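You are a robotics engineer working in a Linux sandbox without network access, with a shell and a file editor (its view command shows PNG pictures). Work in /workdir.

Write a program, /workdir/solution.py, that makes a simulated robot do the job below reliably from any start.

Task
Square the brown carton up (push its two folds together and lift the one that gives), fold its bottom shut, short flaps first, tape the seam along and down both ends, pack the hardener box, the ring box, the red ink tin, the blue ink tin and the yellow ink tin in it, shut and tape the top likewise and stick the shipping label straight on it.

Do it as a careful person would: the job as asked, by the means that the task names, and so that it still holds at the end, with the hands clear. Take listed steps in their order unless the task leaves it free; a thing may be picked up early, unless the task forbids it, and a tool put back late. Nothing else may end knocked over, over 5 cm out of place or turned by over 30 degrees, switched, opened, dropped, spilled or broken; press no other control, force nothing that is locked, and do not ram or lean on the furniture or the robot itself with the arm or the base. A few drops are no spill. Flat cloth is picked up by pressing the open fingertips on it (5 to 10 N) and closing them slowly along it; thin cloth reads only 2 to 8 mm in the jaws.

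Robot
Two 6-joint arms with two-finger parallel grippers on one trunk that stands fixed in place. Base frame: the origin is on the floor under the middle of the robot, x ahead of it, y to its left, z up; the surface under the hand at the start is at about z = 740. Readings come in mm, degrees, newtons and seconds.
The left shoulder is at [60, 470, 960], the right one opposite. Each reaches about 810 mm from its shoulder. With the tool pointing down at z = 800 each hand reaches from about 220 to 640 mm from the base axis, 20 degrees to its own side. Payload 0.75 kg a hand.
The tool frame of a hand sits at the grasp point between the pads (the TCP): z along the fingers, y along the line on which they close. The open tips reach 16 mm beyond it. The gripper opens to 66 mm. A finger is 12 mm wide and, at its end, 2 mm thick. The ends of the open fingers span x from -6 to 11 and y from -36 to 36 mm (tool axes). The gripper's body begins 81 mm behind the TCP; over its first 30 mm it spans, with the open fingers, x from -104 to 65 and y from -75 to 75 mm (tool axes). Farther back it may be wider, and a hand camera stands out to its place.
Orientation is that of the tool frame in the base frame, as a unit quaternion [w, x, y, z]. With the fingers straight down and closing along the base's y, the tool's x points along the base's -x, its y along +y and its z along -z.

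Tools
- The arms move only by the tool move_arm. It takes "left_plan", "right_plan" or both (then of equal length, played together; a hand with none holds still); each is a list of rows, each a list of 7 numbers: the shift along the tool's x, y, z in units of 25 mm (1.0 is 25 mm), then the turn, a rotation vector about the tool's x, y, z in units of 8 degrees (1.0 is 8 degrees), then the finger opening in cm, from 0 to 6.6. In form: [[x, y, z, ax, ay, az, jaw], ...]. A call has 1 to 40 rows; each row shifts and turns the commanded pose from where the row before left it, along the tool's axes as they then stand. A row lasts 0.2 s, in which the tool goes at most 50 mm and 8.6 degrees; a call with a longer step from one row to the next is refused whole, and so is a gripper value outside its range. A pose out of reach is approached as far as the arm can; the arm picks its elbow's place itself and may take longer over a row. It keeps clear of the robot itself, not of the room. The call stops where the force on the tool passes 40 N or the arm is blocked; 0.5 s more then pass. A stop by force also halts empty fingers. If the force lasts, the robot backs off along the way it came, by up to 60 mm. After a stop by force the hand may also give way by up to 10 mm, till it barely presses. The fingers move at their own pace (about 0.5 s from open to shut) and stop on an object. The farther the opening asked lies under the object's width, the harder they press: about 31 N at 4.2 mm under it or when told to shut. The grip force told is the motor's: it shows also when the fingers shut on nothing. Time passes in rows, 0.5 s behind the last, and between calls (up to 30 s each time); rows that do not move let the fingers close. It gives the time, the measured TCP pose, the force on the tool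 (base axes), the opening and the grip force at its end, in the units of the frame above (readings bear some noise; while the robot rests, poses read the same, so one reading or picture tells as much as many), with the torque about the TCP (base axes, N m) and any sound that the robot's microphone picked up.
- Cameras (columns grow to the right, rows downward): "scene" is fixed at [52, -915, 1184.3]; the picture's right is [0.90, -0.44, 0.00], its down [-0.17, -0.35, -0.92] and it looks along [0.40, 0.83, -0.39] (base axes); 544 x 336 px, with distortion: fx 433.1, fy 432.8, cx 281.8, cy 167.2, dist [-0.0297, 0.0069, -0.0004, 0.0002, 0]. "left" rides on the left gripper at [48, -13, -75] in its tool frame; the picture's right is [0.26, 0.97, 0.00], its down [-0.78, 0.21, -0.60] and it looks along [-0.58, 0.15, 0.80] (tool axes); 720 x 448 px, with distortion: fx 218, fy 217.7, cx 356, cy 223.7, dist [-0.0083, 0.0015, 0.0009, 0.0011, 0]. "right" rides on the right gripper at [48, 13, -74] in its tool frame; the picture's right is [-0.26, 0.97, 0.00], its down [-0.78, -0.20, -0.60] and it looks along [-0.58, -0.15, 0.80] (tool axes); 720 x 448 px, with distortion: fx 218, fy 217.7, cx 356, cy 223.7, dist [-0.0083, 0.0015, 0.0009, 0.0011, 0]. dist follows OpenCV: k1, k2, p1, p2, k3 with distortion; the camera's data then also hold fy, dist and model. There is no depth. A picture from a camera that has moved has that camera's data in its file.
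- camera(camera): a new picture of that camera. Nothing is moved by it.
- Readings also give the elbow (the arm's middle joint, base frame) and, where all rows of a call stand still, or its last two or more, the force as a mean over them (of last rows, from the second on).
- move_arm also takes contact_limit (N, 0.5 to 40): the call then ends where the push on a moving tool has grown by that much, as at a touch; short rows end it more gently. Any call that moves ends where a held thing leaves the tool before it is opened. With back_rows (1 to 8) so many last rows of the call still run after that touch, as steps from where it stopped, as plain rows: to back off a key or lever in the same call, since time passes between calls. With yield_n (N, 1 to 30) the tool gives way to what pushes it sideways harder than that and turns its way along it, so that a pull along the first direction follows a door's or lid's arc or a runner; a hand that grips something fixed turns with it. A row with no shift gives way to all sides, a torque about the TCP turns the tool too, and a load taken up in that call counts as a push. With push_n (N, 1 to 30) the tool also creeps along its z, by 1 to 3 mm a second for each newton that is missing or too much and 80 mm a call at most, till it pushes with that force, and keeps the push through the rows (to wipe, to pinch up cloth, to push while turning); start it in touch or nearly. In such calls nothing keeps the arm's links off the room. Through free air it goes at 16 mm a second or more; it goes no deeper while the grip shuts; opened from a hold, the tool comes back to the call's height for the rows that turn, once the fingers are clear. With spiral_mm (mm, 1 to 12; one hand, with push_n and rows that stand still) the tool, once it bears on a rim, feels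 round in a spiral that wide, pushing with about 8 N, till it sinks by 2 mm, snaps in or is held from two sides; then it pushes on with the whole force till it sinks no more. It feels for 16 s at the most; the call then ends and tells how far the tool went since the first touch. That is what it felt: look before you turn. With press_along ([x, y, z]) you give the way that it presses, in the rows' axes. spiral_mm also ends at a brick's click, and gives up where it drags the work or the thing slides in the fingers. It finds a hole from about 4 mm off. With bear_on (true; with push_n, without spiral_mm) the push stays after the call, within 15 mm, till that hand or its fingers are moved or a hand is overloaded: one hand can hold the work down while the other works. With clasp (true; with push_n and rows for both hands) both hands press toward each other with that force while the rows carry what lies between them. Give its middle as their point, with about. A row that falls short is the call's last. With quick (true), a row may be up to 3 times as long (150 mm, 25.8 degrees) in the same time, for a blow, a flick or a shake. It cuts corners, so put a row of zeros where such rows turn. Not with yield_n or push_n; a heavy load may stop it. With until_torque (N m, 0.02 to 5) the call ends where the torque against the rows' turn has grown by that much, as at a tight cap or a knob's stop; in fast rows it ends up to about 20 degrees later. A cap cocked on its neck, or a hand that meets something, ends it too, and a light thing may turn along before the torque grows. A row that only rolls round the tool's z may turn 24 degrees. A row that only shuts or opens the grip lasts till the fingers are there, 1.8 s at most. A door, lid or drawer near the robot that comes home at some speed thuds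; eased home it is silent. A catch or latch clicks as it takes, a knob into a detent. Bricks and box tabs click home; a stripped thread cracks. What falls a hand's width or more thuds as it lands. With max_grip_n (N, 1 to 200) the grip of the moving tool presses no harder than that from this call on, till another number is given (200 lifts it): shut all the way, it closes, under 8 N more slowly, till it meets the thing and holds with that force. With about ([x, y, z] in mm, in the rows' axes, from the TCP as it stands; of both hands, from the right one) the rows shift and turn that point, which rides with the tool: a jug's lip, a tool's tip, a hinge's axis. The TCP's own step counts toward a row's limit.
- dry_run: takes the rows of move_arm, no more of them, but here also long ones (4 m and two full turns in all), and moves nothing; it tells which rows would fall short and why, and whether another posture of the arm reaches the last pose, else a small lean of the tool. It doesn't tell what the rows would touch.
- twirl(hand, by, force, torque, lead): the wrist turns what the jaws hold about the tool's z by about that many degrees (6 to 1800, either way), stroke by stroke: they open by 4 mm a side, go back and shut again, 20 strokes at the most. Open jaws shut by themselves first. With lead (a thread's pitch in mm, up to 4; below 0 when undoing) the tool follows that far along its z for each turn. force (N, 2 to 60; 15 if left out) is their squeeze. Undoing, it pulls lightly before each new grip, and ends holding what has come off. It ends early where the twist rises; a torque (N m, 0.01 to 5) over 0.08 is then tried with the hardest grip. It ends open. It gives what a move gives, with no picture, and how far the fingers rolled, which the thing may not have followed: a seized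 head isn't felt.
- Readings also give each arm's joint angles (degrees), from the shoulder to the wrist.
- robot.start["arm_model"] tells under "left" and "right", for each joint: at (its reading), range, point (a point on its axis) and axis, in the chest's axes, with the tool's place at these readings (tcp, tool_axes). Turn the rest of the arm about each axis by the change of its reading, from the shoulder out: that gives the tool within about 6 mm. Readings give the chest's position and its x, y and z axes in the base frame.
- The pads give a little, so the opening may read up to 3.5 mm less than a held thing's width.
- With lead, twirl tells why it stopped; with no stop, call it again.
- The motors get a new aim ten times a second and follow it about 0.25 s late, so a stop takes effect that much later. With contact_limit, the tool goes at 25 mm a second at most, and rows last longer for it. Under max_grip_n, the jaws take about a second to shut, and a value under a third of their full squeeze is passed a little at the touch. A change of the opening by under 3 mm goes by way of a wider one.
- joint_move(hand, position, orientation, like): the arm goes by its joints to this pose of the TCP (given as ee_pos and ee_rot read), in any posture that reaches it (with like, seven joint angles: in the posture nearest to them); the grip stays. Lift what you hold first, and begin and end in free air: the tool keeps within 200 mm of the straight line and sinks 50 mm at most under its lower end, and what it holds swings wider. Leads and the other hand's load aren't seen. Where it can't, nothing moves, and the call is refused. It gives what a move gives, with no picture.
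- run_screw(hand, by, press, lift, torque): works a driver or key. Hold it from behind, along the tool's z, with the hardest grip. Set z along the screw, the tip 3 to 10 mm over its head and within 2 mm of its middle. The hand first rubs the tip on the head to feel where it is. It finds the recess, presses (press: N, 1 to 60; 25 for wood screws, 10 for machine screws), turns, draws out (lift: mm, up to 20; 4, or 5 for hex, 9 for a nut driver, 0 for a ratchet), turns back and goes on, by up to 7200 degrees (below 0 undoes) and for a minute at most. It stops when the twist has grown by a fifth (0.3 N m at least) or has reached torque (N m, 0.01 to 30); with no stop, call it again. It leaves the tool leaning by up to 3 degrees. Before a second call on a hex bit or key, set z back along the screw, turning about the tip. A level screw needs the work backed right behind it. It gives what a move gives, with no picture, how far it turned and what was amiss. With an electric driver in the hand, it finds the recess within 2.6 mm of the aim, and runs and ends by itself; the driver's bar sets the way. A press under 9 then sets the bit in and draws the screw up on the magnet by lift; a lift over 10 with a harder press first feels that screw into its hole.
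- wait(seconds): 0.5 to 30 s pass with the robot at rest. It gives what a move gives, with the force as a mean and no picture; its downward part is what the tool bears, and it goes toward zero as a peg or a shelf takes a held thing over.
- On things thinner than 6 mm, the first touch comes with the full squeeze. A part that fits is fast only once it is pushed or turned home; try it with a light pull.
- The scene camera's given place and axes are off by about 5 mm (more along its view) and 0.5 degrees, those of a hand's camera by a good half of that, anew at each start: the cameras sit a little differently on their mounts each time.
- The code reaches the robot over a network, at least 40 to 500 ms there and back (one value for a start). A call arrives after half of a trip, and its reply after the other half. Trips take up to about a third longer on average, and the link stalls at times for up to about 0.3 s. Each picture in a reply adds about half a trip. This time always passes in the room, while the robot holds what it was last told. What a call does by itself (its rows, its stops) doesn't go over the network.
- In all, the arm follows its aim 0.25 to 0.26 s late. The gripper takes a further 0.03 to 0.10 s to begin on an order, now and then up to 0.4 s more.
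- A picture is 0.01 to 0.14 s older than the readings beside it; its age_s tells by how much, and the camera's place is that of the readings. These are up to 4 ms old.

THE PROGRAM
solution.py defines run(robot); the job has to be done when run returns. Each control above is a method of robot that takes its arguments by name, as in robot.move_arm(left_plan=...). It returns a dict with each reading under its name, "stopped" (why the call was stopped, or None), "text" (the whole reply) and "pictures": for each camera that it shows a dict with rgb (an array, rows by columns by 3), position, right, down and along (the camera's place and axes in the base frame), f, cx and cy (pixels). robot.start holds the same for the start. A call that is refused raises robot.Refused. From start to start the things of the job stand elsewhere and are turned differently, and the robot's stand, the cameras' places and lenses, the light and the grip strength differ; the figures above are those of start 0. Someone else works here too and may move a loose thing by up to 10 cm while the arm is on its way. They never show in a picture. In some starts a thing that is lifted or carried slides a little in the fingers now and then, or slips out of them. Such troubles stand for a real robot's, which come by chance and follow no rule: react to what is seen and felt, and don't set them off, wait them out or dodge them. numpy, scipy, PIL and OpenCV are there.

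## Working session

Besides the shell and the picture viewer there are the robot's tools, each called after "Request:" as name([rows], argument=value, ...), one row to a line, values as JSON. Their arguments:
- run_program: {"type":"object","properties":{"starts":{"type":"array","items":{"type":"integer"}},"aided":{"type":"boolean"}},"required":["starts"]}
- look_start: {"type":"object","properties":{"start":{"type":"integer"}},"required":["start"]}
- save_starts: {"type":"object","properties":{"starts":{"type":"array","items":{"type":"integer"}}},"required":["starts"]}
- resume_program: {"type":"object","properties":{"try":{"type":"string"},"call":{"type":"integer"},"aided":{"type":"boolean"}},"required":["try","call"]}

Start 0 reads:
time: 0.0
left_ee_pos: [332.2, 120.0, 986.9]
left_ee_rot: [-0.007, 0.002, 1.0, 0.009]
left_wrist_force: [0.0, -1.5, 0.0]
left_torque: [0.04, -0.05, -0.02]
left_width: 65.9
left_grip_force: 0.1
left_joint angles: [52.1, 18.3, 0.0, 79.3, 0.1, 83.8, 51.9]
left_elbow: [152.9, 351.1, 1226.1]
right_ee_pos: [448.2, -261.7, 986.7]
right_ee_rot: [-0.01, -0.003, 1.0, -0.004]
right_wrist_force: [0.5, -0.3, 1.3]
right_torque: [0.01, -0.03, 0.03]
right_width: 65.9
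right_grip_force: 0.1
right_joint angles: [28.2, 17.6, 0.0, 80.3, 0.1, 83.3, 27.8]
right_elbow: [190.0, -400.0, 1227.9]
chest position: [0.0, 0.1, 960.0]
chest axes: [[1.0, 0.0, 0.0], [0.0, 1.0, 0.0], [0.0, 0.0, 1.0]]
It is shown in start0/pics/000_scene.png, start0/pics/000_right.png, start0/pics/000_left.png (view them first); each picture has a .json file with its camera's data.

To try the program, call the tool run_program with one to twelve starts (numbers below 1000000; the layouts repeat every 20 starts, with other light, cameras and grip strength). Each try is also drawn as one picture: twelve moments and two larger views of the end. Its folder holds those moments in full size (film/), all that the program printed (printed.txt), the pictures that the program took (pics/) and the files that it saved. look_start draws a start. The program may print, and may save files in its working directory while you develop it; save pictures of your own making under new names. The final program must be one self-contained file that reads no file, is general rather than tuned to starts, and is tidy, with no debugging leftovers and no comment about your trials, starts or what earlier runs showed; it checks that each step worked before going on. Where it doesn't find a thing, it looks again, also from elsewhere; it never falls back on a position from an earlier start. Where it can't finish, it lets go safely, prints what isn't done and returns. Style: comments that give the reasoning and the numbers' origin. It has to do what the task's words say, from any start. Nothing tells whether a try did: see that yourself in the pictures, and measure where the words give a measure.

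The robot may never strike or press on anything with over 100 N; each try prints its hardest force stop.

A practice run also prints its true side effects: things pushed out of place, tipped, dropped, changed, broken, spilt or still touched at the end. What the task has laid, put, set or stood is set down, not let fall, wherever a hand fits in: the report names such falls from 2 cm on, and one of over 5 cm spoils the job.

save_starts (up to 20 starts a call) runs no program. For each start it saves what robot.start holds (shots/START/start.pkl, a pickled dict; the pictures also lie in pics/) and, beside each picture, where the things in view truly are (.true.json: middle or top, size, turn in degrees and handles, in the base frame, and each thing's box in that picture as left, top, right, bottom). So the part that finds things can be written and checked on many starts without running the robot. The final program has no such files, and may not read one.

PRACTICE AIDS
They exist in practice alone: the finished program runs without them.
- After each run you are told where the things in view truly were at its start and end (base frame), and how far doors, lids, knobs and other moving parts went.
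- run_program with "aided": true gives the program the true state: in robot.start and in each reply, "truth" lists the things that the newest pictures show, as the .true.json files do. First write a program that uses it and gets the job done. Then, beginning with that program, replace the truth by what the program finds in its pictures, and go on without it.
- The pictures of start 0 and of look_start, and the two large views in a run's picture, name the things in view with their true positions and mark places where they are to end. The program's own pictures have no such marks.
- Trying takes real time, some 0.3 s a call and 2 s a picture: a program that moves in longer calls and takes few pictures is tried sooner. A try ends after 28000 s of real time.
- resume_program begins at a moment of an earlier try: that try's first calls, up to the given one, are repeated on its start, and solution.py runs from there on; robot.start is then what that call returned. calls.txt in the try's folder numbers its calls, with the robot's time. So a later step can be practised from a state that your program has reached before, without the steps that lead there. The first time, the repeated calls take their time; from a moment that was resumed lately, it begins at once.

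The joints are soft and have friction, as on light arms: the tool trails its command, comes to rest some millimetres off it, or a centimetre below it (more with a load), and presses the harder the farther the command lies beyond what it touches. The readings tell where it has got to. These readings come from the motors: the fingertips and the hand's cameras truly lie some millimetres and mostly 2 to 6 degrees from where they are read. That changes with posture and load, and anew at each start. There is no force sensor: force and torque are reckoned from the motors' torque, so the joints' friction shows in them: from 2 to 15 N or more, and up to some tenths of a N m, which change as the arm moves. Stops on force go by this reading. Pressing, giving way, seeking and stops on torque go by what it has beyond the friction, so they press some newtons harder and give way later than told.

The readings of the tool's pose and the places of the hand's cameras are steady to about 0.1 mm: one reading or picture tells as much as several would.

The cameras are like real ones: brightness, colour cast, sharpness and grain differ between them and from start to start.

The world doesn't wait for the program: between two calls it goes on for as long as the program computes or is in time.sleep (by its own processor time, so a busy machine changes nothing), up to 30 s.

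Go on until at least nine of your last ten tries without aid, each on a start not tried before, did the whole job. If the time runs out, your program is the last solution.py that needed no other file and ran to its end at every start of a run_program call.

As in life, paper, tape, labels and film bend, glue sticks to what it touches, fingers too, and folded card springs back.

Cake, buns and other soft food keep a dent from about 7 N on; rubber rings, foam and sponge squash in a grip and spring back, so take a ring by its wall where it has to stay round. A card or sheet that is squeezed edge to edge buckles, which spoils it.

```bash
cd /workdir; ls -laR . | head -50; cat start0/pics/*.json; nproc; free -g; python3 -V
```

```text
.:
total 16
drwxr-xr-x  4 agent agent 4096 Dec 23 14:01 .
drwxr-xr-x 22 root  root  4096 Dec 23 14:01 ..
drwxr-xr-x  2 agent agent 4096 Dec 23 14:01 pics
drwxr-xr-x  3 agent agent 4096 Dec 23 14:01 start0

./pics:
total 8
drwxr-xr-x 2 agent agent 4096 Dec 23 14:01 .
drwxr-xr-x 4 agent agent 4096 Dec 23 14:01 ..

./start0:
total 12
drwxr-xr-x 3 agent agent 4096 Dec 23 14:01 .
drwxr-xr-x 4 agent agent 4096 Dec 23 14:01 ..
drwxr-xr-x 2 agent agent 4096 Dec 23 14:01 pics

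./start0/pics:
total 1208
drwxr-xr-x 2 agent agent   4096 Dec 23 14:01 .
drwxr-xr-x 3 agent agent   4096 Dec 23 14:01 ..
-rw-r--r-- 1 agent agent    273 Jan  1  1970 000_left.json
-rw-r--r-- 1 agent agent 440824 Jan  1  1970 000_left.png
-rw-r--r-- 1 agent agent    272 Jan  1  1970 000_right.json
-rw-r--r-- 1 agent agent 473082 Jan  1  1970 000_right.png
-rw-r--r-- 1 agent agent    274 Jan  1  1970 000_scene.json
-rw-r--r-- 1 agent agent 297122 Jan  1  1970 000_scene.png
{"position": [285.6, 105.4, 1062.0], "right": [-0.2532, 0.9671, 0.0224], "down": [0.7858, 0.1921, 0.588], "along": [0.5644, 0.1665, -0.8086], "f": 218.0, "cx": 356.0, "cy": 223.7, "fy": 217.7, "dist": [-0.0083, 0.0015, 0.0009, 0.0011, 0], "model": "radial", "age_s": 0.038}{"position": [402.1, -248.9, 1062.3], "right": [0.25, 0.9682, -0.0129], "down": [0.7891, -0.1961, 0.5821], "along": [0.561, -0.1557, -0.813], "f": 218.0, "cx": 356.0, "cy": 223.7, "fy": 217.7, "dist": [-0.0083, 0.0015, 0.0009, 0.0011, 0], "model": "radial", "age_s": 0.04}{"position": [52.0, -915.0, 1184.3], "right": [0.8983, -0.4394, 0.0], "down": [-0.173, -0.3536, -0.9193], "along": [0.4039, 0.8257, -0.3937], "f": 433.1, "cx": 281.8, "cy": 167.2, "fy": 432.8, "dist": [-0.0297, 0.0069, -0.0004, 0.0002, 0], "model": "radial", "age_s": 0.034}2
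               total        used        free      shared  buff/cache   available
Mem:               3           0           3           0           0           3
Swap:              0           0           0
Python 3.13.15
```

View /workdir/start0/pics/000_scene.png

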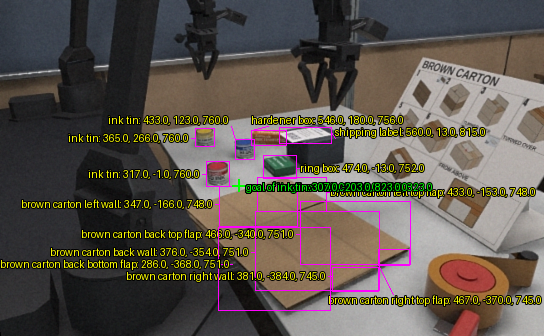

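View /workdir/start0/pics/000_right.png

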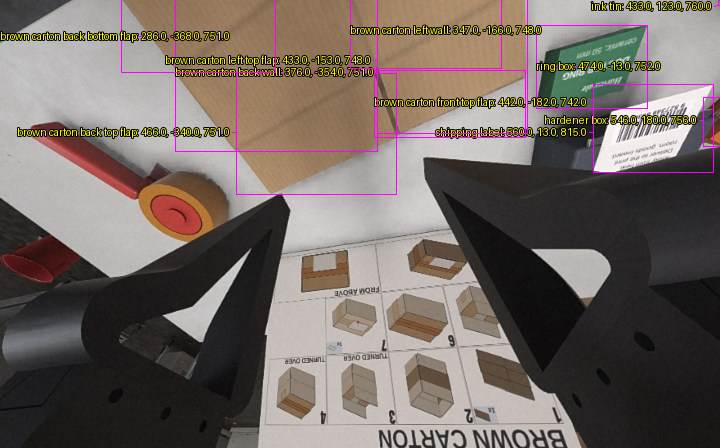

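View /workdir/start0/pics/000_left.png

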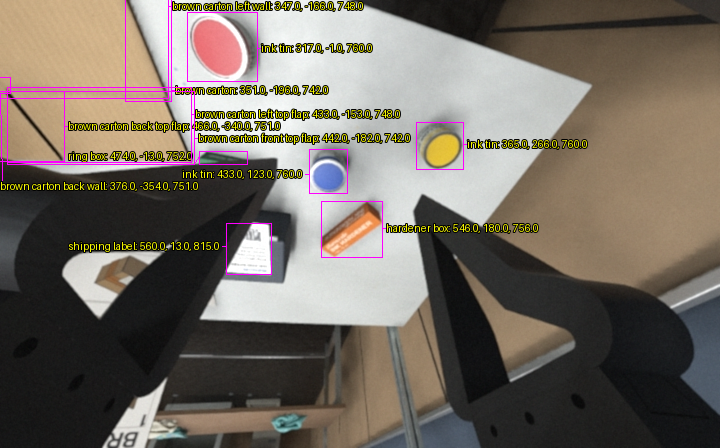

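Request:
save_starts(starts=[0,1,2,3,4,5,6,7,8,9,10,11,12,13,14,15,16,17,18,19])

```text
shots/0: start.pkl, pics/000_scene.true.json, pics/000_right.true.json, pics/000_left.true.json
shots/1: start.pkl, pics/000_scene.true.json, pics/000_right.true.json, pics/000_left.true.json
shots/2: start.pkl, pics/000_scene.true.json, pics/000_right.true.json, pics/000_left.true.json
shots/3: start.pkl, pics/000_scene.true.json, pics/000_right.true.json, pics/000_left.true.json
shots/4: start.pkl, pics/000_scene.true.json, pics/000_right.true.json, pics/000_left.true.json
shots/5: start.pkl, pics/000_scene.true.json, pics/000_right.true.json, pics/000_left.true.json
shots/6: start.pkl, pics/000_scene.true.json, pics/000_right.true.json, pics/000_left.true.json
shots/7: start.pkl, pics/000_scene.true.json, pics/000_right.true.json, pics/000_left.true.json
shots/8: start.pkl, pics/000_scene.true.json, pics/000_right.true.json, pics/000_left.true.json
shots/9: start.pkl, pics/000_scene.true.json, pics/000_right.true.json, pics/000_left.true.json
shots/10: start.pkl, pics/000_scene.true.json, pics/000_right.true.json, pics/000_left.true.json
shots/11: start.pkl, pics/000_scene.true.json, pics/000_right.true.json, pics/000_left.true.json
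shots/12: start.pkl, pics/000_scene.true.json, pics/000_right.true.json, pics/000_left.true.json
shots/13: start.pkl, pics/000_scene.true.json, pics/000_right.true.json, pics/000_left.true.json
shots/14: start.pkl, pics/000_scene.true.json, pics/000_right.true.json, pics/000_left.true.json
shots/15: start.pkl, pics/000_scene.true.json, pics/000_right.true.json, pics/000_left.true.json
shots/16: start.pkl, pics/000_scene.true.json, pics/000_right.true.json, pics/000_left.true.json
shots/17: start.pkl, pics/000_scene.true.json, pics/000_right.true.json, pics/000_left.true.json
shots/18: start.pkl, pics/000_scene.true.json, pics/000_right.true.json, pics/000_left.true.json
shots/19: start.pkl, pics/000_scene.true.json, pics/000_right.true.json, pics/000_left.true.json
```

Request:
look_start(start=1)

```text
time: 0.0
left_ee_pos: [355.5, 220.7, 1057.1]
left_ee_rot: [-0.008, 0.001, 1.0, 0.007]
left_wrist_force: [1.2, 1.5, -1.2]
left_torque: [0.02, -0.01, -0.01]
left_width: 65.9
left_grip_force: 0.1
left_joint angles: [40.1, 6.1, 0.0, 83.0, 0.0, 92.2, 40.0]
left_elbow: [130.0, 410.9, 1252.1]
right_ee_pos: [331.5, -121.6, 1043.7]
right_ee_rot: [-0.007, -0.003, 1.0, -0.008]
right_wrist_force: [-0.7, -0.4, 0.5]
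right_torque: [0.01, -0.02, -0.03]
right_width: 65.9
right_grip_force: 0.0
right_joint angles: [52.0, 17.4, 0.0, 69.8, 0.1, 94.0, 51.7]
right_elbow: [150.0, -355.1, 1229.1]
chest position: [0.1, -0.1, 960.0]
chest axes: [[1.0, -0.0002, 0.0], [0.0002, 1.0, 0.0], [0.0, 0.0, 1.0]]
pictures: runs/002_start1/pics/000_scene.png, runs/002_start1/pics/000_right.png, runs/002_start1/pics/000_left.png
```

```bash
cd /workdir; ls shots/0 shots/0/pics; python3 -c "
import json,pickle
for c in ['scene','right','left']:
    d=json.load(open(f'shots/0/pics/000_{c}.true.json'))
    print(c)
    if isinstance(d,list):
        for e in d: print(e)
    else:
        print(json.dumps(d)[:6000])
s=pickle.load(open('shots/0/start.pkl','rb'))
for k,v in s.items():
    if k!='pictures': print(k,v)
print({k:(v if k!='rgb' else v.shape) for k,v in s['pictures']['scene'].items()})
"
```

```text
shots/0:
pics
start.pkl

shots/0/pics:
000_left.json
000_left.png
000_left.true.json
000_right.json
000_right.png
000_right.true.json
000_scene.json
000_scene.png
000_scene.true.json
scene
{"time_s": 0.0, "things": [{"name": "brown carton", "centre": [351.0, -196.0, 742.0], "size": [220.0, 101.0, 4.0], "yaw": -81.0, "tilt": 0, "foot_top_z": [740.0, 743.0]}, {"name": "hardener box", "centre": [546.0, 180.0, 756.0], "size": [120.0, 36.0, 32.0], "yaw": 146.0, "tilt": 0, "foot_top_z": [740.0, 772.0], "box": [251, 130, 286, 145]}, {"name": "brown carton inside", "top": [307.0, -203.0, 823.0], "size": [208.0, 148.0], "yaw": -81.0}, {"name": "ring box", "centre": [474.0, -13.0, 752.0], "size": [75.0, 56.0, 24.0], "yaw": -91.0, "tilt": 0, "foot_top_z": [740.0, 764.0], "box": [263, 155, 296, 178]}, {"name": "ink tin", "centre": [317.0, -1.0, 760.0], "size": [51.0, 51.0, 40.0], "yaw": 49.0, "tilt": 0, "foot_top_z":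 [740.0, 780.0], "box": [206, 161, 229, 186]}, {"name": "ink tin", "centre": [433.0, 123.0, 760.0], "size": [51.0, 51.0, 40.0], "yaw": 107.0, "tilt": 0, "foot_top_z": [740.0, 780.0], "box": [235, 139, 254, 159]}, {"name": "ink tin", "centre": [365.0, 266.0, 760.0], "size": [51.0, 51.0, 40.0], "yaw": -114.0, "tilt": 0, "foot_top_z": [740.0, 780.0], "box": [195, 128, 214, 146]}, {"name": "shipping label", "centre": [560.0, 13.0, 815.0], "size": [76.0, 114.0, 0.0], "yaw": -89.0, "tilt": 0, "foot_top_z": [814.0, 816.0], "box": [279, 127, 331, 143]}, {"name": "brown carton back top flap", "centre": [466.0, -340.0, 751.0], "handles": [[498.0, -335.0, 751.0]], "moves": "turns", "axis": [-0.15, 0.99, 0.0], "pivot": [426.0, -346.0, 751.0], "now": 0.0, "shut_open": [90.0, 0.0], "box": [300, 201, 410, 264]}, {"name": "brown carton front top flap", "centre": [442.0, -182.0, 742.0], "handles": [[474.0, -177.0, 742.0]], "moves": "turns", "axis": [0.15, -0.99, 0.0], "pivot": [401.0, -188.0, 742.0], "now": 0.0, "shut_open": [90.0, 0.0]}, {"name": "brown carton back wall", "centre": [376.0, -354.0, 751.0], "moves": "turns", "axis": [-0.99, -0.15, 0.0], "pivot": [393.0, -463.0, 749.0], "now": 178.0, "shut_open": [90.0, 0.0], "box": [255, 211, 379, 290]}, {"name": "brown carton left top flap", "centre": [433.0, -153.0, 748.0], "handles": [[465.0, -148.0, 748.0]], "moves": "turns", "axis": [-0.15, 0.99, -0.03], "pivot": [393.0, -159.0, 748.0], "now": 0.0, "shut_open": [90.0, 0.0], "box": [257, 177, 326, 211]}, {"name": "brown carton right top flap", "centre": [467.0, -370.0, 745.0], "handles": [[499.0, -365.0, 745.0]], "moves": "turns", "axis": [0.15, -0.99, 0.03], "pivot": [427.0, -377.0, 745.0], "now": -0.0, "shut_open": [90.0, 0.0], "box": [378, 249, 409, 265]}, {"name": "brown carton left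 wall", "centre": [347.0, -166.0, 748.0], "moves": "turns", "axis": [-0.99, -0.15, 0.0], "pivot": [359.0, -245.0, 749.0], "now": 2.0, "shut_open": [90.0, 0.0], "box": [219, 186, 297, 226]}, {"name": "brown carton right wall", "centre": [381.0, -384.0, 745.0], "moves": "turns", "axis": [-0.99, -0.15, 0.0], "pivot": [368.0, -305.0, 743.0], "now": 2.0, "shut_open": [90.0, 0.0], "box": [332, 267, 378, 291]}, {"name": "brown carton back bottom flap", "centre": [286.0, -368.0, 751.0], "handles": [[259.0, -408.0, 751.0]], "moves": "turns", "axis": [0.15, -0.99, 0.0], "pivot": [326.0, -362.0, 751.0], "now": 0.0, "shut_open": [90.0, 0.0], "box": [218, 227, 330, 310]}]}
right
{"time_s": 0.0, "things": [{"name": "brown carton", "centre": [351.0, -196.0, 742.0], "size": [220.0, 101.0, 4.0], "yaw": -81.0, "tilt": 0, "foot_top_z": [740.0, 743.0]}, {"name": "hardener box", "centre": [546.0, 180.0, 756.0], "size": [120.0, 36.0, 32.0], "yaw": 146.0, "tilt": 0, "foot_top_z": [740.0, 772.0], "box": [703, 97, 721, 146]}, {"name": "brown carton inside", "top": [307.0, -203.0, 823.0], "size": [208.0, 148.0], "yaw": -81.0}, {"name": "ring box", "centre": [474.0, -13.0, 752.0], "size": [75.0, 56.0, 24.0], "yaw": -91.0, "tilt": 0, "foot_top_z": [740.0, 764.0], "box": [536, 25, 647, 108]}, {"name": "ink tin", "centre": [317.0, -1.0, 760.0], "size": [51.0, 51.0, 40.0], "yaw": 49.0, "tilt": 0, "foot_top_z": [740.0, 780.0]}, {"name": "ink tin", "centre": [433.0, 123.0, 760.0], "size": [51.0, 51.0, 40.0], "yaw": 107.0, "tilt": 0, "foot_top_z": [740.0, 780.0], "box": [718, -3, 722, 5]}, {"name": "ink tin", "centre": [365.0, 266.0, 760.0], "size": [51.0, 51.0, 40.0], "yaw": -114.0, "tilt": 0, "foot_top_z": [740.0, 780.0]}, {"name": "shipping label", "centre": [560.0, 13.0, 815.0], "size": [76.0, 114.0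, 0.0], "yaw": -89.0, "tilt": 0, "foot_top_z": [814.0, 816.0], "box": [593, 84, 713, 172]}, {"name": "brown carton back top flap", "centre": [466.0, -340.0, 751.0], "handles": [[498.0, -335.0, 751.0]], "moves": "turns", "axis": [-0.15, 0.99, 0.0], "pivot": [426.0, -346.0, 751.0], "now": 0.0, "shut_open": [90.0, 0.0], "box": [236, 73, 396, 194]}, {"name": "brown carton front top flap", "centre": [442.0, -182.0, 742.0], "handles": [[474.0, -177.0, 742.0]], "moves": "turns", "axis": [0.15, -0.99, 0.0], "pivot": [401.0, -188.0, 742.0], "now": 0.0, "shut_open": [90.0, 0.0], "box": [374, 70, 525, 137]}, {"name": "brown carton back wall", "centre": [376.0, -354.0, 751.0], "moves": "turns", "axis": [-0.99, -0.15, 0.0], "pivot": [393.0, -463.0, 749.0], "now": 178.0, "shut_open": [90.0, 0.0], "box": [175, -4, 377, 151]}, {"name": "brown carton left top flap", "centre": [433.0, -153.0, 748.0], "handles": [[465.0, -148.0, 748.0]], "moves": "turns", "axis": [-0.15, 0.99, -0.03], "pivot": [393.0, -159.0, 748.0], "now": 0.0, "shut_open": [90.0, 0.0], "box": [377, -4, 527, 133]}, {"name": "brown carton right top flap", "centre": [467.0, -370.0, 745.0], "handles": [[499.0, -365.0, 745.0]], "moves": "turns", "axis": [0.15, -0.99, 0.03], "pivot": [427.0, -377.0, 745.0], "now": -0.0, "shut_open": [90.0, 0.0]}, {"name": "brown carton left wall", "centre": [347.0, -166.0, 748.0], "moves": "turns", "axis": [-0.99, -0.15, 0.0], "pivot": [359.0, -245.0, 749.0], "now": 2.0, "shut_open": [90.0, 0.0], "box": [350, -4, 501, 68]}, {"name": "brown carton right wall", "centre": [381.0, -384.0, 745.0], "moves": "turns", "axis": [-0.99, -0.15, 0.0], "pivot": [368.0, -305.0, 743.0], "now": 2.0, "shut_open": [90.0, 0.0]}, {"name": "brown carton back bottom flap", "centre": [286.0, -368.0, 751.0], "handles":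 [[259.0, -408.0, 751.0]], "moves": "turns", "axis": [0.15, -0.99, 0.0], "pivot": [326.0, -362.0, 751.0], "now": 0.0, "shut_open": [90.0, 0.0], "box": [121, -3, 275, 72]}]}
left
{"time_s": 0.0, "things": [{"name": "brown carton", "centre": [351.0, -196.0, 742.0], "size": [220.0, 101.0, 4.0], "yaw": -81.0, "tilt": 0, "foot_top_z": [740.0, 743.0], "box": [125, -2, 171, 101]}, {"name": "hardener box", "centre": [546.0, 180.0, 756.0], "size": [120.0, 36.0, 32.0], "yaw": 146.0, "tilt": 0, "foot_top_z": [740.0, 772.0], "box": [321, 201, 382, 257]}, {"name": "brown carton inside", "top": [307.0, -203.0, 823.0], "size": [208.0, 148.0], "yaw": -81.0}, {"name": "ring box", "centre": [474.0, -13.0, 752.0], "size": [75.0, 56.0, 24.0], "yaw": -91.0, "tilt": 0, "foot_top_z": [740.0, 764.0], "box": [199, 151, 247, 164]}, {"name": "ink tin", "centre": [317.0, -1.0, 760.0], "size": [51.0, 51.0, 40.0], "yaw": 49.0, "tilt": 0, "foot_top_z": [740.0, 780.0], "box": [187, 12, 257, 81]}, {"name": "ink tin", "centre": [433.0, 123.0, 760.0], "size": [51.0, 51.0, 40.0], "yaw": 107.0, "tilt": 0, "foot_top_z": [740.0, 780.0], "box": [309, 149, 347, 193]}, {"name": "ink tin", "centre": [365.0, 266.0, 760.0], "size": [51.0, 51.0, 40.0], "yaw": -114.0, "tilt": 0, "foot_top_z": [740.0, 780.0], "box": [416, 122, 463, 169]}, {"name": "shipping label", "centre": [560.0, 13.0, 815.0], "size": [76.0, 114.0, 0.0], "yaw": -89.0, "tilt": 0, "foot_top_z": [814.0, 816.0], "box": [226, 223, 271, 274]}, {"name": "brown carton back top flap", "centre": [466.0, -340.0, 751.0], "handles": [[498.0, -335.0, 751.0]], "moves": "turns", "axis": [-0.15, 0.99, 0.0], "pivot": [426.0, -346.0, 751.0], "now": 0.0, "shut_open": [90.0, 0.0], "box": [-5, 91, 64, 161]}, {"name": "brown carton front top flap", "centre": [442.0, -182.0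, 742.0], "handles": [[474.0, -177.0, 742.0]], "moves": "turns", "axis": [0.15, -0.99, 0.0], "pivot": [401.0, -188.0, 742.0], "now": 0.0, "shut_open": [90.0, 0.0], "box": [7, 91, 194, 164]}, {"name": "brown carton back wall", "centre": [376.0, -354.0, 751.0], "moves": "turns", "axis": [-0.99, -0.15, 0.0], "pivot": [393.0, -463.0, 749.0], "now": 178.0, "shut_open": [90.0, 0.0], "box": [-5, 77, 10, 93]}, {"name": "brown carton left top flap", "centre": [433.0, -153.0, 748.0], "handles": [[465.0, -148.0, 748.0]], "moves": "turns", "axis": [-0.15, 0.99, -0.03], "pivot": [393.0, -159.0, 748.0], "now": 0.0, "shut_open": [90.0, 0.0], "box": [7, 87, 191, 162]}, {"name": "brown carton right top flap", "centre": [467.0, -370.0, 745.0], "handles": [[499.0, -365.0, 745.0]], "moves": "turns", "axis": [0.15, -0.99, 0.03], "pivot": [427.0, -377.0, 745.0], "now": -0.0, "shut_open": [90.0, 0.0]}, {"name": "brown carton left wall", "centre": [347.0, -166.0, 748.0], "moves": "turns", "axis": [-0.99, -0.15, 0.0], "pivot": [359.0, -245.0, 749.0], "now": 2.0, "shut_open": [90.0, 0.0], "box": [-5, -2, 168, 98]}, {"name": "brown carton right wall", "centre": [381.0, -384.0, 745.0], "moves": "turns", "axis": [-0.99, -0.15, 0.0], "pivot": [368.0, -305.0, 743.0], "now": 2.0, "shut_open": [90.0, 0.0]}, {"name": "brown carton back bottom flap", "centre": [286.0, -368.0, 751.0], "handles": [[259.0, -408.0, 751.0]], "moves": "turns", "axis": [0.15, -0.99, 0.0], "pivot": [326.0, -362.0, 751.0], "now": 0.0, "shut_open": [90.0, 0.0]}]}
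stopped None
text time: 0.0
left_ee_pos: [332.2, 120.0, 986.9]
left_ee_rot: [-0.007, 0.002, 1.0, 0.009]
left_wrist_force: [0.0, -1.5, 0.0]
left_torque: [0.04, -0.05, -0.02]
left_width: 65.9
left_grip_force: 0.1
left_joint angles: [52.1, 18.3, 0.0, 79.3, 0.1, 83.8, 51.9]
left_elbow: [152.9, 351.1, 1226.1]
right_ee_pos: [448.2, -261.7, 986.7]
right_ee_rot: [-0.01, -0.003, 1.0, -0.004]
right_wrist_force: [0.5, -0.3, 1.3]
right_torque: [0.01, -0.03, 0.03]
right_width: 65.9
right_grip_force: 0.1
right_joint angles: [28.2, 17.6, 0.0, 80.3, 0.1, 83.3, 27.8]
right_elbow: [190.0, -400.0, 1227.9]
chest position: [0.0, 0.1, 960.0]
chest axes: [[1.0, 0.0, 0.0], [0.0, 1.0, 0.0], [0.0, 0.0, 1.0]]
time 0.0
left_ee_pos [332.2, 120.0, 986.9]
left_ee_rot [-0.007, 0.002, 1.0, 0.009]
left_wrist_force [0.0, -1.5, 0.0]
left_torque [0.04, -0.05, -0.02]
left_width 65.9
left_grip_force 0.1
left_joint angles [52.1, 18.3, 0.0, 79.3, 0.1, 83.8, 51.9]
left_elbow [152.9, 351.1, 1226.1]
right_ee_pos [448.2, -261.7, 986.7]
right_ee_rot [-0.01, -0.003, 1.0, -0.004]
right_wrist_force [0.5, -0.3, 1.3]
right_torque [0.01, -0.03, 0.03]
right_width 65.9
right_grip_force 0.1
right_joint angles [28.2, 17.6, 0.0, 80.3, 0.1, 83.3, 27.8]
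right_elbow [190.0, -400.0, 1227.9]
chest position [0.0, 0.1, 960.0]
chest axes [[1.0, 0.0, 0.0], [0.0, 1.0, 0.0], [0.0, 0.0, 1.0]]
arm_model {'left': {'at': [52.11, 18.29, 0.0, 79.29, 0.05, 83.76, 51.89], 'range': [[-175.0, 175.0], [-104.0, 70.0], [0.0, 0.0], [2.0, 178.0], [-175.0, 175.0], [-105.0, 126.0], [-175.0, 175.0]], 'point': [[60.0, 470.0, -48.0], [60.0, 470.0, 0.0], [60.0, 470.0, 0.0], [152.5, 351.1, 266.2], [274.3, 194.6, 239.8], [335.2, 116.4, 226.6], [333.6, 118.2, 121.9]], 'axis': [[0.0, 0.0, -1.0], [0.7892, 0.6141, 0.0], [0.0, 0.0, 0.0], [0.7892, 0.6141, 0.0], [-0.6087, 0.7823, 0.1318], [0.7891, 0.6142, -0.0009], [0.015, -0.0178, 0.9997]], 'slides': [False, False, False, False, False, False, False], 'tcp': [332.2, 119.9, 26.9], 'tool_axes': [[-0.9999, 0.0028, 0.0143], [0.0031, 0.9998, 0.0177], [-0.0142, 0.0178, -0.9997]]}, 'right': {'at': [28.17, 17.63, 0.0, 80.32, 0.06, 83.28, 27.79], 'range': [[-175.0, 175.0], [-104.0, 70.0], [0.0, 0.0], [2.0, 178.0], [-175.0, 175.0], [-105.0, 126.0], [-175.0, 175.0]], 'point': [[60.0, -470.0, -48.1], [60.0, -470.0, 0.0], [60.0, -470.0, 0.0], [190.1, -400.3, 267.9], [364.7, -306.8, 240.2], [452.0, -260.0, 226.4], [450.0, -261.0, 121.6]], 'axis': [[0.0, 0.0, 1.0], [-0.4721, 0.8815, 0.0], [0.0, 0.0, 0.0], [-0.4721, 0.8815, 0.0], [0.873, 0.4676, -0.1384], [-0.472, 0.8816, 0.001], [-0.0195, -0.0093, -0.9998]], 'slides': [False, False, False, False, False, False, False], 'tcp': [448.2, -261.9, 26.7], 'tool_axes': [[-0.9998, -0.0057, 0.0187], [-0.0059, 0.9999, -0.0092], [-0.0187, -0.0093, -0.9998]]}}
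{'position': array([  52. , -915. , 1184.3]), 'right': array([ 0.8983, -0.4394,  0.    ]), 'down': array([-0.173 , -0.3536, -0.9193]), 'along': array([ 0.4039,  0.8257, -0.3937]), 'f': 433.1, 'cx': 281.8, 'cy': 167.2, 'fy': 432.8, 'dist': array([-0.0297,  0.0069, -0.0004,  0.0002,  0.    ]), 'model': 'radial', 'age_s': 0.034, 'rgb': (336, 544, 3)}
```

View /workdir/runs/002_start1/pics/000_scene.png

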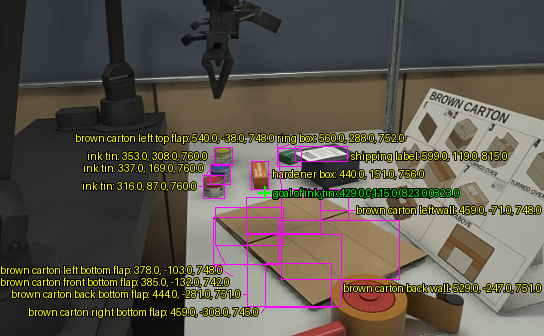

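```bash
cd /workdir; mkdir -p tmp; cat > tmp/sum.py <<'E'
import json,pickle,numpy as np
from PIL import Image
ims=[]
for s in range(20):
    T={}
    for c in ['scene','right','left']:
        d=json.load(open(f'shots/{s}/pics/000_{c}.true.json'))
        for e in d['things']:
            T[(e['name'],tuple(e.get('centre',[0])))]=e
    st=pickle.load(open(f'shots/{s}/start.pkl','rb'))
    print('---',s,st['left_ee_pos'],st['right_ee_pos'],st['chest position'],st['pictures']['scene']['position'],st['pictures']['scene']['along'],st['pictures']['scene']['f'])
    for (n,_),e in T.items():
        if 'size' in e: print('  ',n,e.get('centre',e.get('top')),e['size'],e['yaw'])
    ims.append(st['pictures']['scene']['rgb'])
for k in range(2):
    g=np.vstack([np.hstack(ims[k*9+i*3:k*9+i*3+3]) for i in range(3)])
    Image.fromarray(g).save(f'tmp/sc{k}.png')
E
python3 tmp/sum.py
```

```text
--- 0 [332.2, 120.0, 986.9] [448.2, -261.7, 986.7] [0.0, 0.1, 960.0] [  52.  -915.  1184.3] [ 0.4039  0.8257 -0.3937] 433.1
   brown carton [351.0, -196.0, 742.0] [220.0, 101.0, 4.0] -81.0
   hardener box [546.0, 180.0, 756.0] [120.0, 36.0, 32.0] 146.0
   brown carton inside [307.0, -203.0, 823.0] [208.0, 148.0] -81.0
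   ring box [474.0, -13.0, 752.0] [75.0, 56.0, 24.0] -91.0
   ink tin [317.0, -1.0, 760.0] [51.0, 51.0, 40.0] 49.0
   ink tin [433.0, 123.0, 760.0] [51.0, 51.0, 40.0] 107.0
   ink tin [365.0, 266.0, 760.0] [51.0, 51.0, 40.0] -114.0
   shipping label [560.0, 13.0, 815.0] [76.0, 114.0, 0.0] -89.0
--- 1 [355.5, 220.7, 1057.1] [331.5, -121.6, 1043.7] [0.1, -0.1, 960.0] [ 300.1 -938.2 1194.2] [ 0.1834  0.9168 -0.3549] 441.5
   brown carton [470.0, -99.0, 742.0] [220.0, 101.0, 4.0] -68.0
   hardener box [440.0, 151.0, 756.0] [120.0, 36.0, 32.0] 86.0
   brown carton inside [429.0, -115.0, 823.0] [208.0, 148.0] -68.0
   ring box [560.0, 288.0, 752.0] [75.0, 56.0, 24.0] -149.0
   ink tin [316.0, 87.0, 760.0] [51.0, 51.0, 40.0] 7.0
   ink tin [337.0, 169.0, 760.0] [51.0, 51.0, 40.0] -21.0
   ink tin [353.0, 308.0, 760.0] [51.0, 51.0, 40.0] 129.0
   shipping label [599.0, 119.0, 815.0] [76.0, 114.0, 0.0] -73.0
--- 2 [267.4, 110.5, 1071.1] [323.5, -141.7, 1028.6] [0.1, -0.2, 960.1] [  79.4 -897.3 1289.1] [ 0.3582  0.8055 -0.4721] 429.2
   brown carton [348.0, -116.0, 742.0] [220.0, 101.0, 4.0] -93.0
   hardener box [376.0, 311.0, 756.0] [120.0, 36.0, 32.0] 22.0
   brown carton inside [304.0, -114.0, 823.0] [208.0, 148.0] -93.0
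   ring box [407.0, 53.0, 752.0] [75.0, 56.0, 24.0] -162.0
   ink tin [279.0, 57.0, 760.0] [51.0, 51.0, 40.0] -16.0
   ink tin [354.0, 161.0, 760.0] [51.0, 51.0, 40.0] 30.0
   ink tin [432.0, 135.0, 760.0] [51.0, 51.0, 40.0] 3.0
   shipping label [522.0, 93.0, 815.0] [76.0, 114.0, 0.0] -105.0
--- 3 [341.8, 87.5, 986.4] [403.8, -229.0, 987.8] [-0.1, 0.1, 960.0] [  40.3 -301.8 1738.8] [ 0.3612  0.2095 -0.9087] 441.5
   brown carton [388.0, -225.0, 742.0] [220.0, 101.0, 4.0] -77.0
   hardener box [424.0, 220.0, 756.0] [120.0, 36.0, 32.0] 122.0
   brown carton inside [344.0, -235.0, 823.0] [208.0, 148.0] -77.0
   ring box [447.0, -31.0, 752.0] [75.0, 56.0, 24.0] -15.0
   ink tin [331.0, -44.0, 760.0] [51.0, 51.0, 40.0] -61.0
   ink tin [311.0, 73.0, 760.0] [51.0, 51.0, 40.0] -17.0
   ink tin [397.0, 89.0, 760.0] [51.0, 51.0, 40.0] -13.0
   shipping label [556.0, 157.0, 815.0] [76.0, 114.0, 0.0] -74.0
--- 4 [315.7, 159.2, 1068.7] [327.2, -131.9, 1008.8] [-0.1, -0.1, 959.8] [ 173.  -905.7 1133.6] [ 0.2912  0.9001 -0.3242] 441.5
   brown carton [380.0, -120.0, 742.0] [220.0, 101.0, 4.0] -90.0
   hardener box [410.0, 270.0, 756.0] [120.0, 36.0, 32.0] -79.0
   brown carton inside [335.0, -120.0, 823.0] [208.0, 148.0] -90.0
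   ring box [417.0, 52.0, 752.0] [75.0, 56.0, 24.0] -160.0
   ink tin [311.0, 64.0, 760.0] [51.0, 51.0, 40.0] -128.0
   ink tin [278.0, 140.0, 760.0] [51.0, 51.0, 40.0] -2.0
   ink tin [495.0, 233.0, 760.0] [51.0, 51.0, 40.0] 157.0
   shipping label [520.0, 110.0, 815.0] [76.0, 114.0, 0.0] -90.0
--- 5 [328.7, 129.5, 982.4] [374.1, -184.1, 973.8] [0.2, 0.1, 960.1] [   6.7 -888.6 1296.5] [ 0.4412  0.761  -0.4757] 424.4
   brown carton [418.0, -175.0, 742.0] [220.0, 101.0, 4.0] -86.0
   hardener box [475.0, 177.0, 756.0] [120.0, 36.0, 32.0] 3.0
   brown carton inside [374.0, -178.0, 823.0] [208.0, 148.0] -86.0
   ring box [422.0, 48.0, 752.0] [75.0, 56.0, 24.0] 141.0
   ink tin [396.0, 284.0, 760.0] [51.0, 51.0, 40.0] 80.0
   ink tin [320.0, 50.0, 760.0] [51.0, 51.0, 40.0] -17.0
   ink tin [317.0, 174.0, 760.0] [51.0, 51.0, 40.0] 1.0
   shipping label [601.0, 44.0, 815.0] [76.0, 114.0, 0.0] -56.0
--- 6 [332.9, 119.7, 983.7] [260.9, -125.0, 1076.1] [-0.0, -0.0, 960.1] [  69.9 -878.4 1145.3] [ 0.337   0.8721 -0.3547] 427.2
   brown carton [382.0, -168.0, 742.0] [220.0, 101.0, 4.0] -93.0
   hardener box [512.0, 222.0, 756.0] [120.0, 36.0, 32.0] -172.0
   brown carton inside [337.0, -166.0, 823.0] [208.0, 148.0] -93.0
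   ring box [400.0, 57.0, 752.0] [75.0, 56.0, 24.0] 172.0
   ink tin [279.0, 18.0, 760.0] [51.0, 51.0, 40.0] 4.0
   ink tin [373.0, 180.0, 760.0] [51.0, 51.0, 40.0] 121.0
   ink tin [268.0, 118.0, 760.0] [51.0, 51.0, 40.0] -4.0
   shipping label [555.0, 70.0, 815.0] [76.0, 114.0, 0.0] -83.0
   label feeder [581.0, 73.0, 777.0] [120.0, 118.0, 75.0] -83.0
--- 7 [340.2, 96.2, 1007.3] [387.6, -274.8, 1065.0] [0.1, -0.1, 960.2] [ 184.6  113.  1704.2] [ 0.1591 -0.2654 -0.9509] 347.6
   brown carton [289.0, -204.0, 742.0] [220.0, 101.0, 4.0] -62.0
   hardener box [343.0, 114.0, 756.0] [120.0, 36.0, 32.0] -18.0
   brown carton inside [250.0, -225.0, 823.0] [208.0, 148.0] -62.0
   ring box [349.0, 8.0, 752.0] [75.0, 56.0, 24.0] 50.0
   ink tin [244.0, 2.0, 760.0] [51.0, 51.0, 40.0] -32.0
   ink tin [232.0, 141.0, 760.0] [51.0, 51.0, 40.0] -4.0
   ink tin [460.0, 165.0, 760.0] [51.0, 51.0, 40.0] 34.0
   shipping label [513.0, 25.0, 815.0] [76.0, 114.0, 0.0] -104.0
   label feeder [538.0, 18.0, 777.0] [120.0, 118.0, 75.0] -104.0
--- 8 [335.8, 109.6, 1042.1] [419.3, -283.9, 984.8] [0.2, 0.0, 960.0] [  21.1 -997.6 1055.4] [ 0.455   0.8694 -0.1926] 425.8
   brown carton [446.0, -192.0, 742.0] [220.0, 101.0, 4.0] -73.0
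   hardener box [358.0, 187.0, 756.0] [120.0, 36.0, 32.0] 148.0
   brown carton inside [404.0, -206.0, 823.0] [208.0, 148.0] -73.0
   ring box [403.0, -2.0, 752.0] [75.0, 56.0, 24.0] 42.0
   ink tin [298.0, 9.0, 760.0] [51.0, 51.0, 40.0] -1.0
   ink tin [330.0, 94.0, 760.0] [51.0, 51.0, 40.0] -4.0
   ink tin [418.0, 90.0, 760.0] [51.0, 51.0, 40.0] -13.0
   shipping label [601.0, 41.0, 815.0] [76.0, 114.0, 0.0] -124.0
--- 9 [398.3, 278.5, 1020.3] [339.9, -90.3, 997.7] [-0.0, -0.0, 960.2] [ 1.2000e+00 -1.3640e+02  1.7651e+03] [ 0.2769  0.2111 -0.9374] 424.7
   hardener box [356.0, 301.0, 756.0] [120.0, 36.0, 32.0] -37.0
   brown carton inside [260.0, -130.0, 823.0] [208.0, 148.0] -63.0
   ring box [347.0, 77.0, 752.0] [75.0, 56.0, 24.0] 174.0
   ink tin [247.0, 113.0, 760.0] [51.0, 51.0, 40.0] 109.0
   ink tin [393.0, 165.0, 760.0] [51.0, 51.0, 40.0] 10.0
   ink tin [236.0, 284.0, 760.0] [51.0, 51.0, 40.0] -17.0
   shipping label [474.0, 207.0, 815.0] [76.0, 114.0, 0.0] -89.0
   label feeder [500.0, 208.0, 777.0] [120.0, 118.0, 75.0] -89.0
--- 10 [335.9, 108.6, 1001.0] [328.4, -129.2, 995.8] [0.0, 0.1, 959.9] [ 178.7  108.1 1809.6] [ 0.1797 -0.2051 -0.9621] 302.7
   brown carton [330.0, -170.0, 742.0] [220.0, 101.0, 4.0] -90.0
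   hardener box [348.0, 116.0, 756.0] [120.0, 36.0, 32.0] -146.0
   brown carton inside [285.0, -170.0, 823.0] [208.0, 148.0] -90.0
   ring box [369.0, 6.0, 752.0] [75.0, 56.0, 24.0] 91.0
   ink tin [268.0, -17.0, 760.0] [51.0, 51.0, 40.0] 133.0
   ink tin [274.0, 257.0, 760.0] [51.0, 51.0, 40.0] -174.0
   ink tin [398.0, 222.0, 760.0] [51.0, 51.0, 40.0] 64.0
   shipping label [470.0, 60.0, 815.0] [76.0, 114.0, 0.0] -90.0
   label feeder [496.0, 60.0, 777.0] [120.0, 118.0, 75.0] -90.0
--- 11 [336.8, 105.9, 1003.1] [362.8, -207.2, 1025.6] [0.2, 0.1, 960.0] [  328.8 -1029.8  1229.6] [ 0.1651  0.9015 -0.4   ] 437.5
   brown carton [390.0, -197.0, 742.0] [220.0, 101.0, 4.0] -100.0
   hardener box [402.0, 226.0, 756.0] [120.0, 36.0, 32.0] -50.0
   brown carton inside [347.0, -190.0, 823.0] [208.0, 148.0] -100.0
   ring box [452.0, -10.0, 752.0] [75.0, 56.0, 24.0] 116.0
   ink tin [309.0, 8.0, 760.0] [51.0, 51.0, 40.0] 4.0
   ink tin [329.0, 106.0, 760.0] [51.0, 51.0, 40.0] 0.0
   ink tin [557.0, 173.0, 760.0] [51.0, 51.0, 40.0] 135.0
   shipping label [591.0, 19.0, 815.0] [76.0, 114.0, 0.0] -95.0
--- 12 [376.4, 181.0, 969.4] [275.7, -84.7, 1053.4] [0.1, 0.1, 959.9] [ 238.7 -932.8 1074.8] [ 0.3042  0.9215 -0.2415] 441.5
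   brown carton [480.0, -120.0, 742.0] [220.0, 101.0, 4.0] -90.0
   hardener box [488.0, 245.0, 756.0] [120.0, 36.0, 32.0] 80.0
   brown carton inside [435.0, -120.0, 823.0] [208.0, 148.0] -90.0
   ring box [475.0, 65.0, 752.0] [75.0, 56.0, 24.0] -86.0
   ink tin [372.0, 55.0, 760.0] [51.0, 51.0, 40.0] -2.0
   ink tin [378.0, 140.0, 760.0] [51.0, 51.0, 40.0] -2.0
   ink tin [370.0, 224.0, 760.0] [51.0, 51.0, 40.0] -2.0
   shipping label [620.0, 110.0, 815.0] [76.0, 114.0, 0.0] -90.0
   label feeder [646.0, 110.0, 777.0] [120.0, 118.0, 75.0] -90.0
--- 13 [345.8, 69.8, 978.2] [303.1, -181.8, 1078.6] [0.0, -0.1, 960.0] [  147.6 -1020.4  1161. ] [ 0.3018  0.8971 -0.3228] 441.5
   brown carton [385.0, -213.0, 742.0] [220.0, 101.0, 4.0] -72.0
   hardener box [375.0, 151.0, 756.0] [120.0, 36.0, 32.0] -86.0
   brown carton inside [343.0, -227.0, 823.0] [208.0, 148.0] -72.0
   ring box [403.0, 7.0, 752.0] [75.0, 56.0, 24.0] 100.0
   ink tin [302.0, 32.0, 760.0] [51.0, 51.0, 40.0] 6.0
   ink tin [480.0, 153.0, 760.0] [51.0, 51.0, 40.0] -160.0
   ink tin [288.0, 199.0, 760.0] [51.0, 51.0, 40.0] 2.0
   shipping label [525.0, 30.0, 815.0] [76.0, 114.0, 0.0] -108.0
   label feeder [550.0, 22.0, 777.0] [120.0, 118.0, 75.0] -108.0
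--- 14 [341.3, 241.5, 971.3] [335.2, -109.4, 1044.6] [-0.1, -0.0, 959.9] [ 198.1 -888.3 1228.3] [ 0.291   0.8596 -0.42  ] 425.6
   brown carton [430.0, -120.0, 742.0] [220.0, 101.0, 4.0] -90.0
   hardener box [532.0, 246.0, 756.0] [120.0, 36.0, 32.0] 84.0
   brown carton inside [385.0, -120.0, 823.0] [208.0, 148.0] -90.0
   ring box [452.0, 120.0, 752.0] [75.0, 56.0, 24.0] -109.0
   ink tin [364.0, 134.0, 760.0] [51.0, 51.0, 40.0] 41.0
   ink tin [356.0, 317.0, 760.0] [51.0, 51.0, 40.0] -73.0
   ink tin [320.0, 224.0, 760.0] [51.0, 51.0, 40.0] -2.0
   shipping label [570.0, 110.0, 815.0] [76.0, 114.0, 0.0] -90.0
   label feeder [596.0, 110.0, 777.0] [120.0, 118.0, 75.0] -90.0
--- 15 [330.2, 126.6, 982.3] [331.1, -123.1, 1037.5] [-0.1, 0.1, 960.0] [ 190.9 -922.2 1208.1] [ 0.2317  0.8873 -0.3987] 441.5
   brown carton [416.0, -191.0, 742.0] [220.0, 101.0, 4.0] -125.0
   hardener box [533.0, 260.0, 756.0] [120.0, 36.0, 32.0] 163.0
   brown carton inside [379.0, -166.0, 823.0] [208.0, 148.0] -125.0
   ring box [372.0, 65.0, 752.0] [75.0, 56.0, 24.0] -57.0
   ink tin [281.0, 41.0, 760.0] [51.0, 51.0, 40.0] 86.0
   ink tin [303.0, 280.0, 760.0] [51.0, 51.0, 40.0] 174.0
   ink tin [326.0, 170.0, 760.0] [51.0, 51.0, 40.0] -109.0
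   shipping label [514.0, 59.0, 815.0] [76.0, 114.0, 0.0] -101.0
   label feeder [539.0, 54.0, 777.0] [120.0, 118.0, 75.0] -101.0
--- 16 [323.3, 144.4, 1055.5] [323.8, -142.1, 1043.8] [0.0, -0.2, 960.1] [  57.2 -910.1 1272.4] [ 0.3226  0.8287 -0.4574] 409.6
   brown carton [330.0, -170.0, 742.0] [220.0, 101.0, 4.0] -90.0
   hardener box [370.0, 192.0, 756.0] [120.0, 36.0, 32.0] 105.0
   brown carton inside [285.0, -170.0, 823.0] [208.0, 148.0] -90.0
   ring box [361.0, -20.0, 752.0] [75.0, 56.0, 24.0] 10.0
   ink tin [222.0, 5.0, 760.0] [51.0, 51.0, 40.0] -2.0
   ink tin [228.0, 90.0, 760.0] [51.0, 51.0, 40.0] -2.0
   ink tin [259.0, 260.0, 760.0] [51.0, 51.0, 40.0] -158.0
   shipping label [470.0, 60.0, 815.0] [76.0, 114.0, 0.0] -90.0
   label feeder [496.0, 60.0, 777.0] [120.0, 118.0, 75.0] -90.0
--- 17 [280.1, 72.0, 1044.5] [303.2, -181.6, 1072.2] [0.0, 0.1, 959.9] [ 280.3 -948.4 1271.5] [ 0.2097  0.8522 -0.4794] 399.4
   hardener box [329.0, 229.0, 756.0] [120.0, 36.0, 32.0] -44.0
   brown carton inside [380.0, -205.0, 823.0] [208.0, 148.0] -100.0
   ring box [438.0, -19.0, 752.0] [75.0, 56.0, 24.0] 91.0
   ink tin [344.0, -17.0, 760.0] [51.0, 51.0, 40.0] -18.0
   ink tin [465.0, 111.0, 760.0] [51.0, 51.0, 40.0] -159.0
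   ink tin [382.0, 102.0, 760.0] [51.0, 51.0, 40.0] -82.0
   shipping label [549.0, 61.0, 815.0] [76.0, 114.0, 0.0] -91.0
   label feeder [575.0, 60.0, 777.0] [120.0, 118.0, 75.0] -91.0
--- 18 [371.8, 190.7, 990.6] [325.7, -136.3, 1035.8] [0.1, 0.1, 959.9] [ 158.8 -149.8 1814.5] [ 0.1427  0.0835 -0.9862] 427.4
   brown carton [304.0, -153.0, 742.0] [220.0, 101.0, 4.0] -92.0
   hardener box [335.0, 230.0, 756.0] [120.0, 36.0, 32.0] 79.0
   brown carton inside [260.0, -151.0, 823.0] [208.0, 148.0] -92.0
   ring box [304.0, 92.0, 752.0] [75.0, 56.0, 24.0] -8.0
   ink tin [260.0, 15.0, 760.0] [51.0, 51.0, 40.0] 6.0
   ink tin [219.0, 92.0, 760.0] [51.0, 51.0, 40.0] 3.0
   ink tin [246.0, 203.0, 760.0] [51.0, 51.0, 40.0] -6.0
   shipping label [490.0, 101.0, 815.0] [76.0, 114.0, 0.0] -114.0
   label feeder [513.0, 90.0, 777.0] [120.0, 118.0, 75.0] -114.0
--- 19 [357.4, 217.5, 1035.4] [332.4, -116.0, 983.0] [-0.1, -0.0, 959.9] [ 220.1 -914.3 1132.8] [ 0.2038  0.9209 -0.3323] 433.8
   brown carton [383.0, -133.0, 742.0] [220.0, 101.0, 4.0] -87.0
   hardener box [385.0, 304.0, 756.0] [120.0, 36.0, 32.0] 80.0
   brown carton inside [339.0, -136.0, 823.0] [208.0, 148.0] -87.0
   ring box [368.0, 128.0, 752.0] [75.0, 56.0, 24.0] -77.0
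   ink tin [255.0, 55.0, 760.0] [51.0, 51.0, 40.0] 9.0
   ink tin [287.0, 146.0, 760.0] [51.0, 51.0, 40.0] -3.0
   ink tin [297.0, 237.0, 760.0] [51.0, 51.0, 40.0] 158.0
   shipping label [541.0, 66.0, 815.0] [76.0, 114.0, 0.0] -118.0
```

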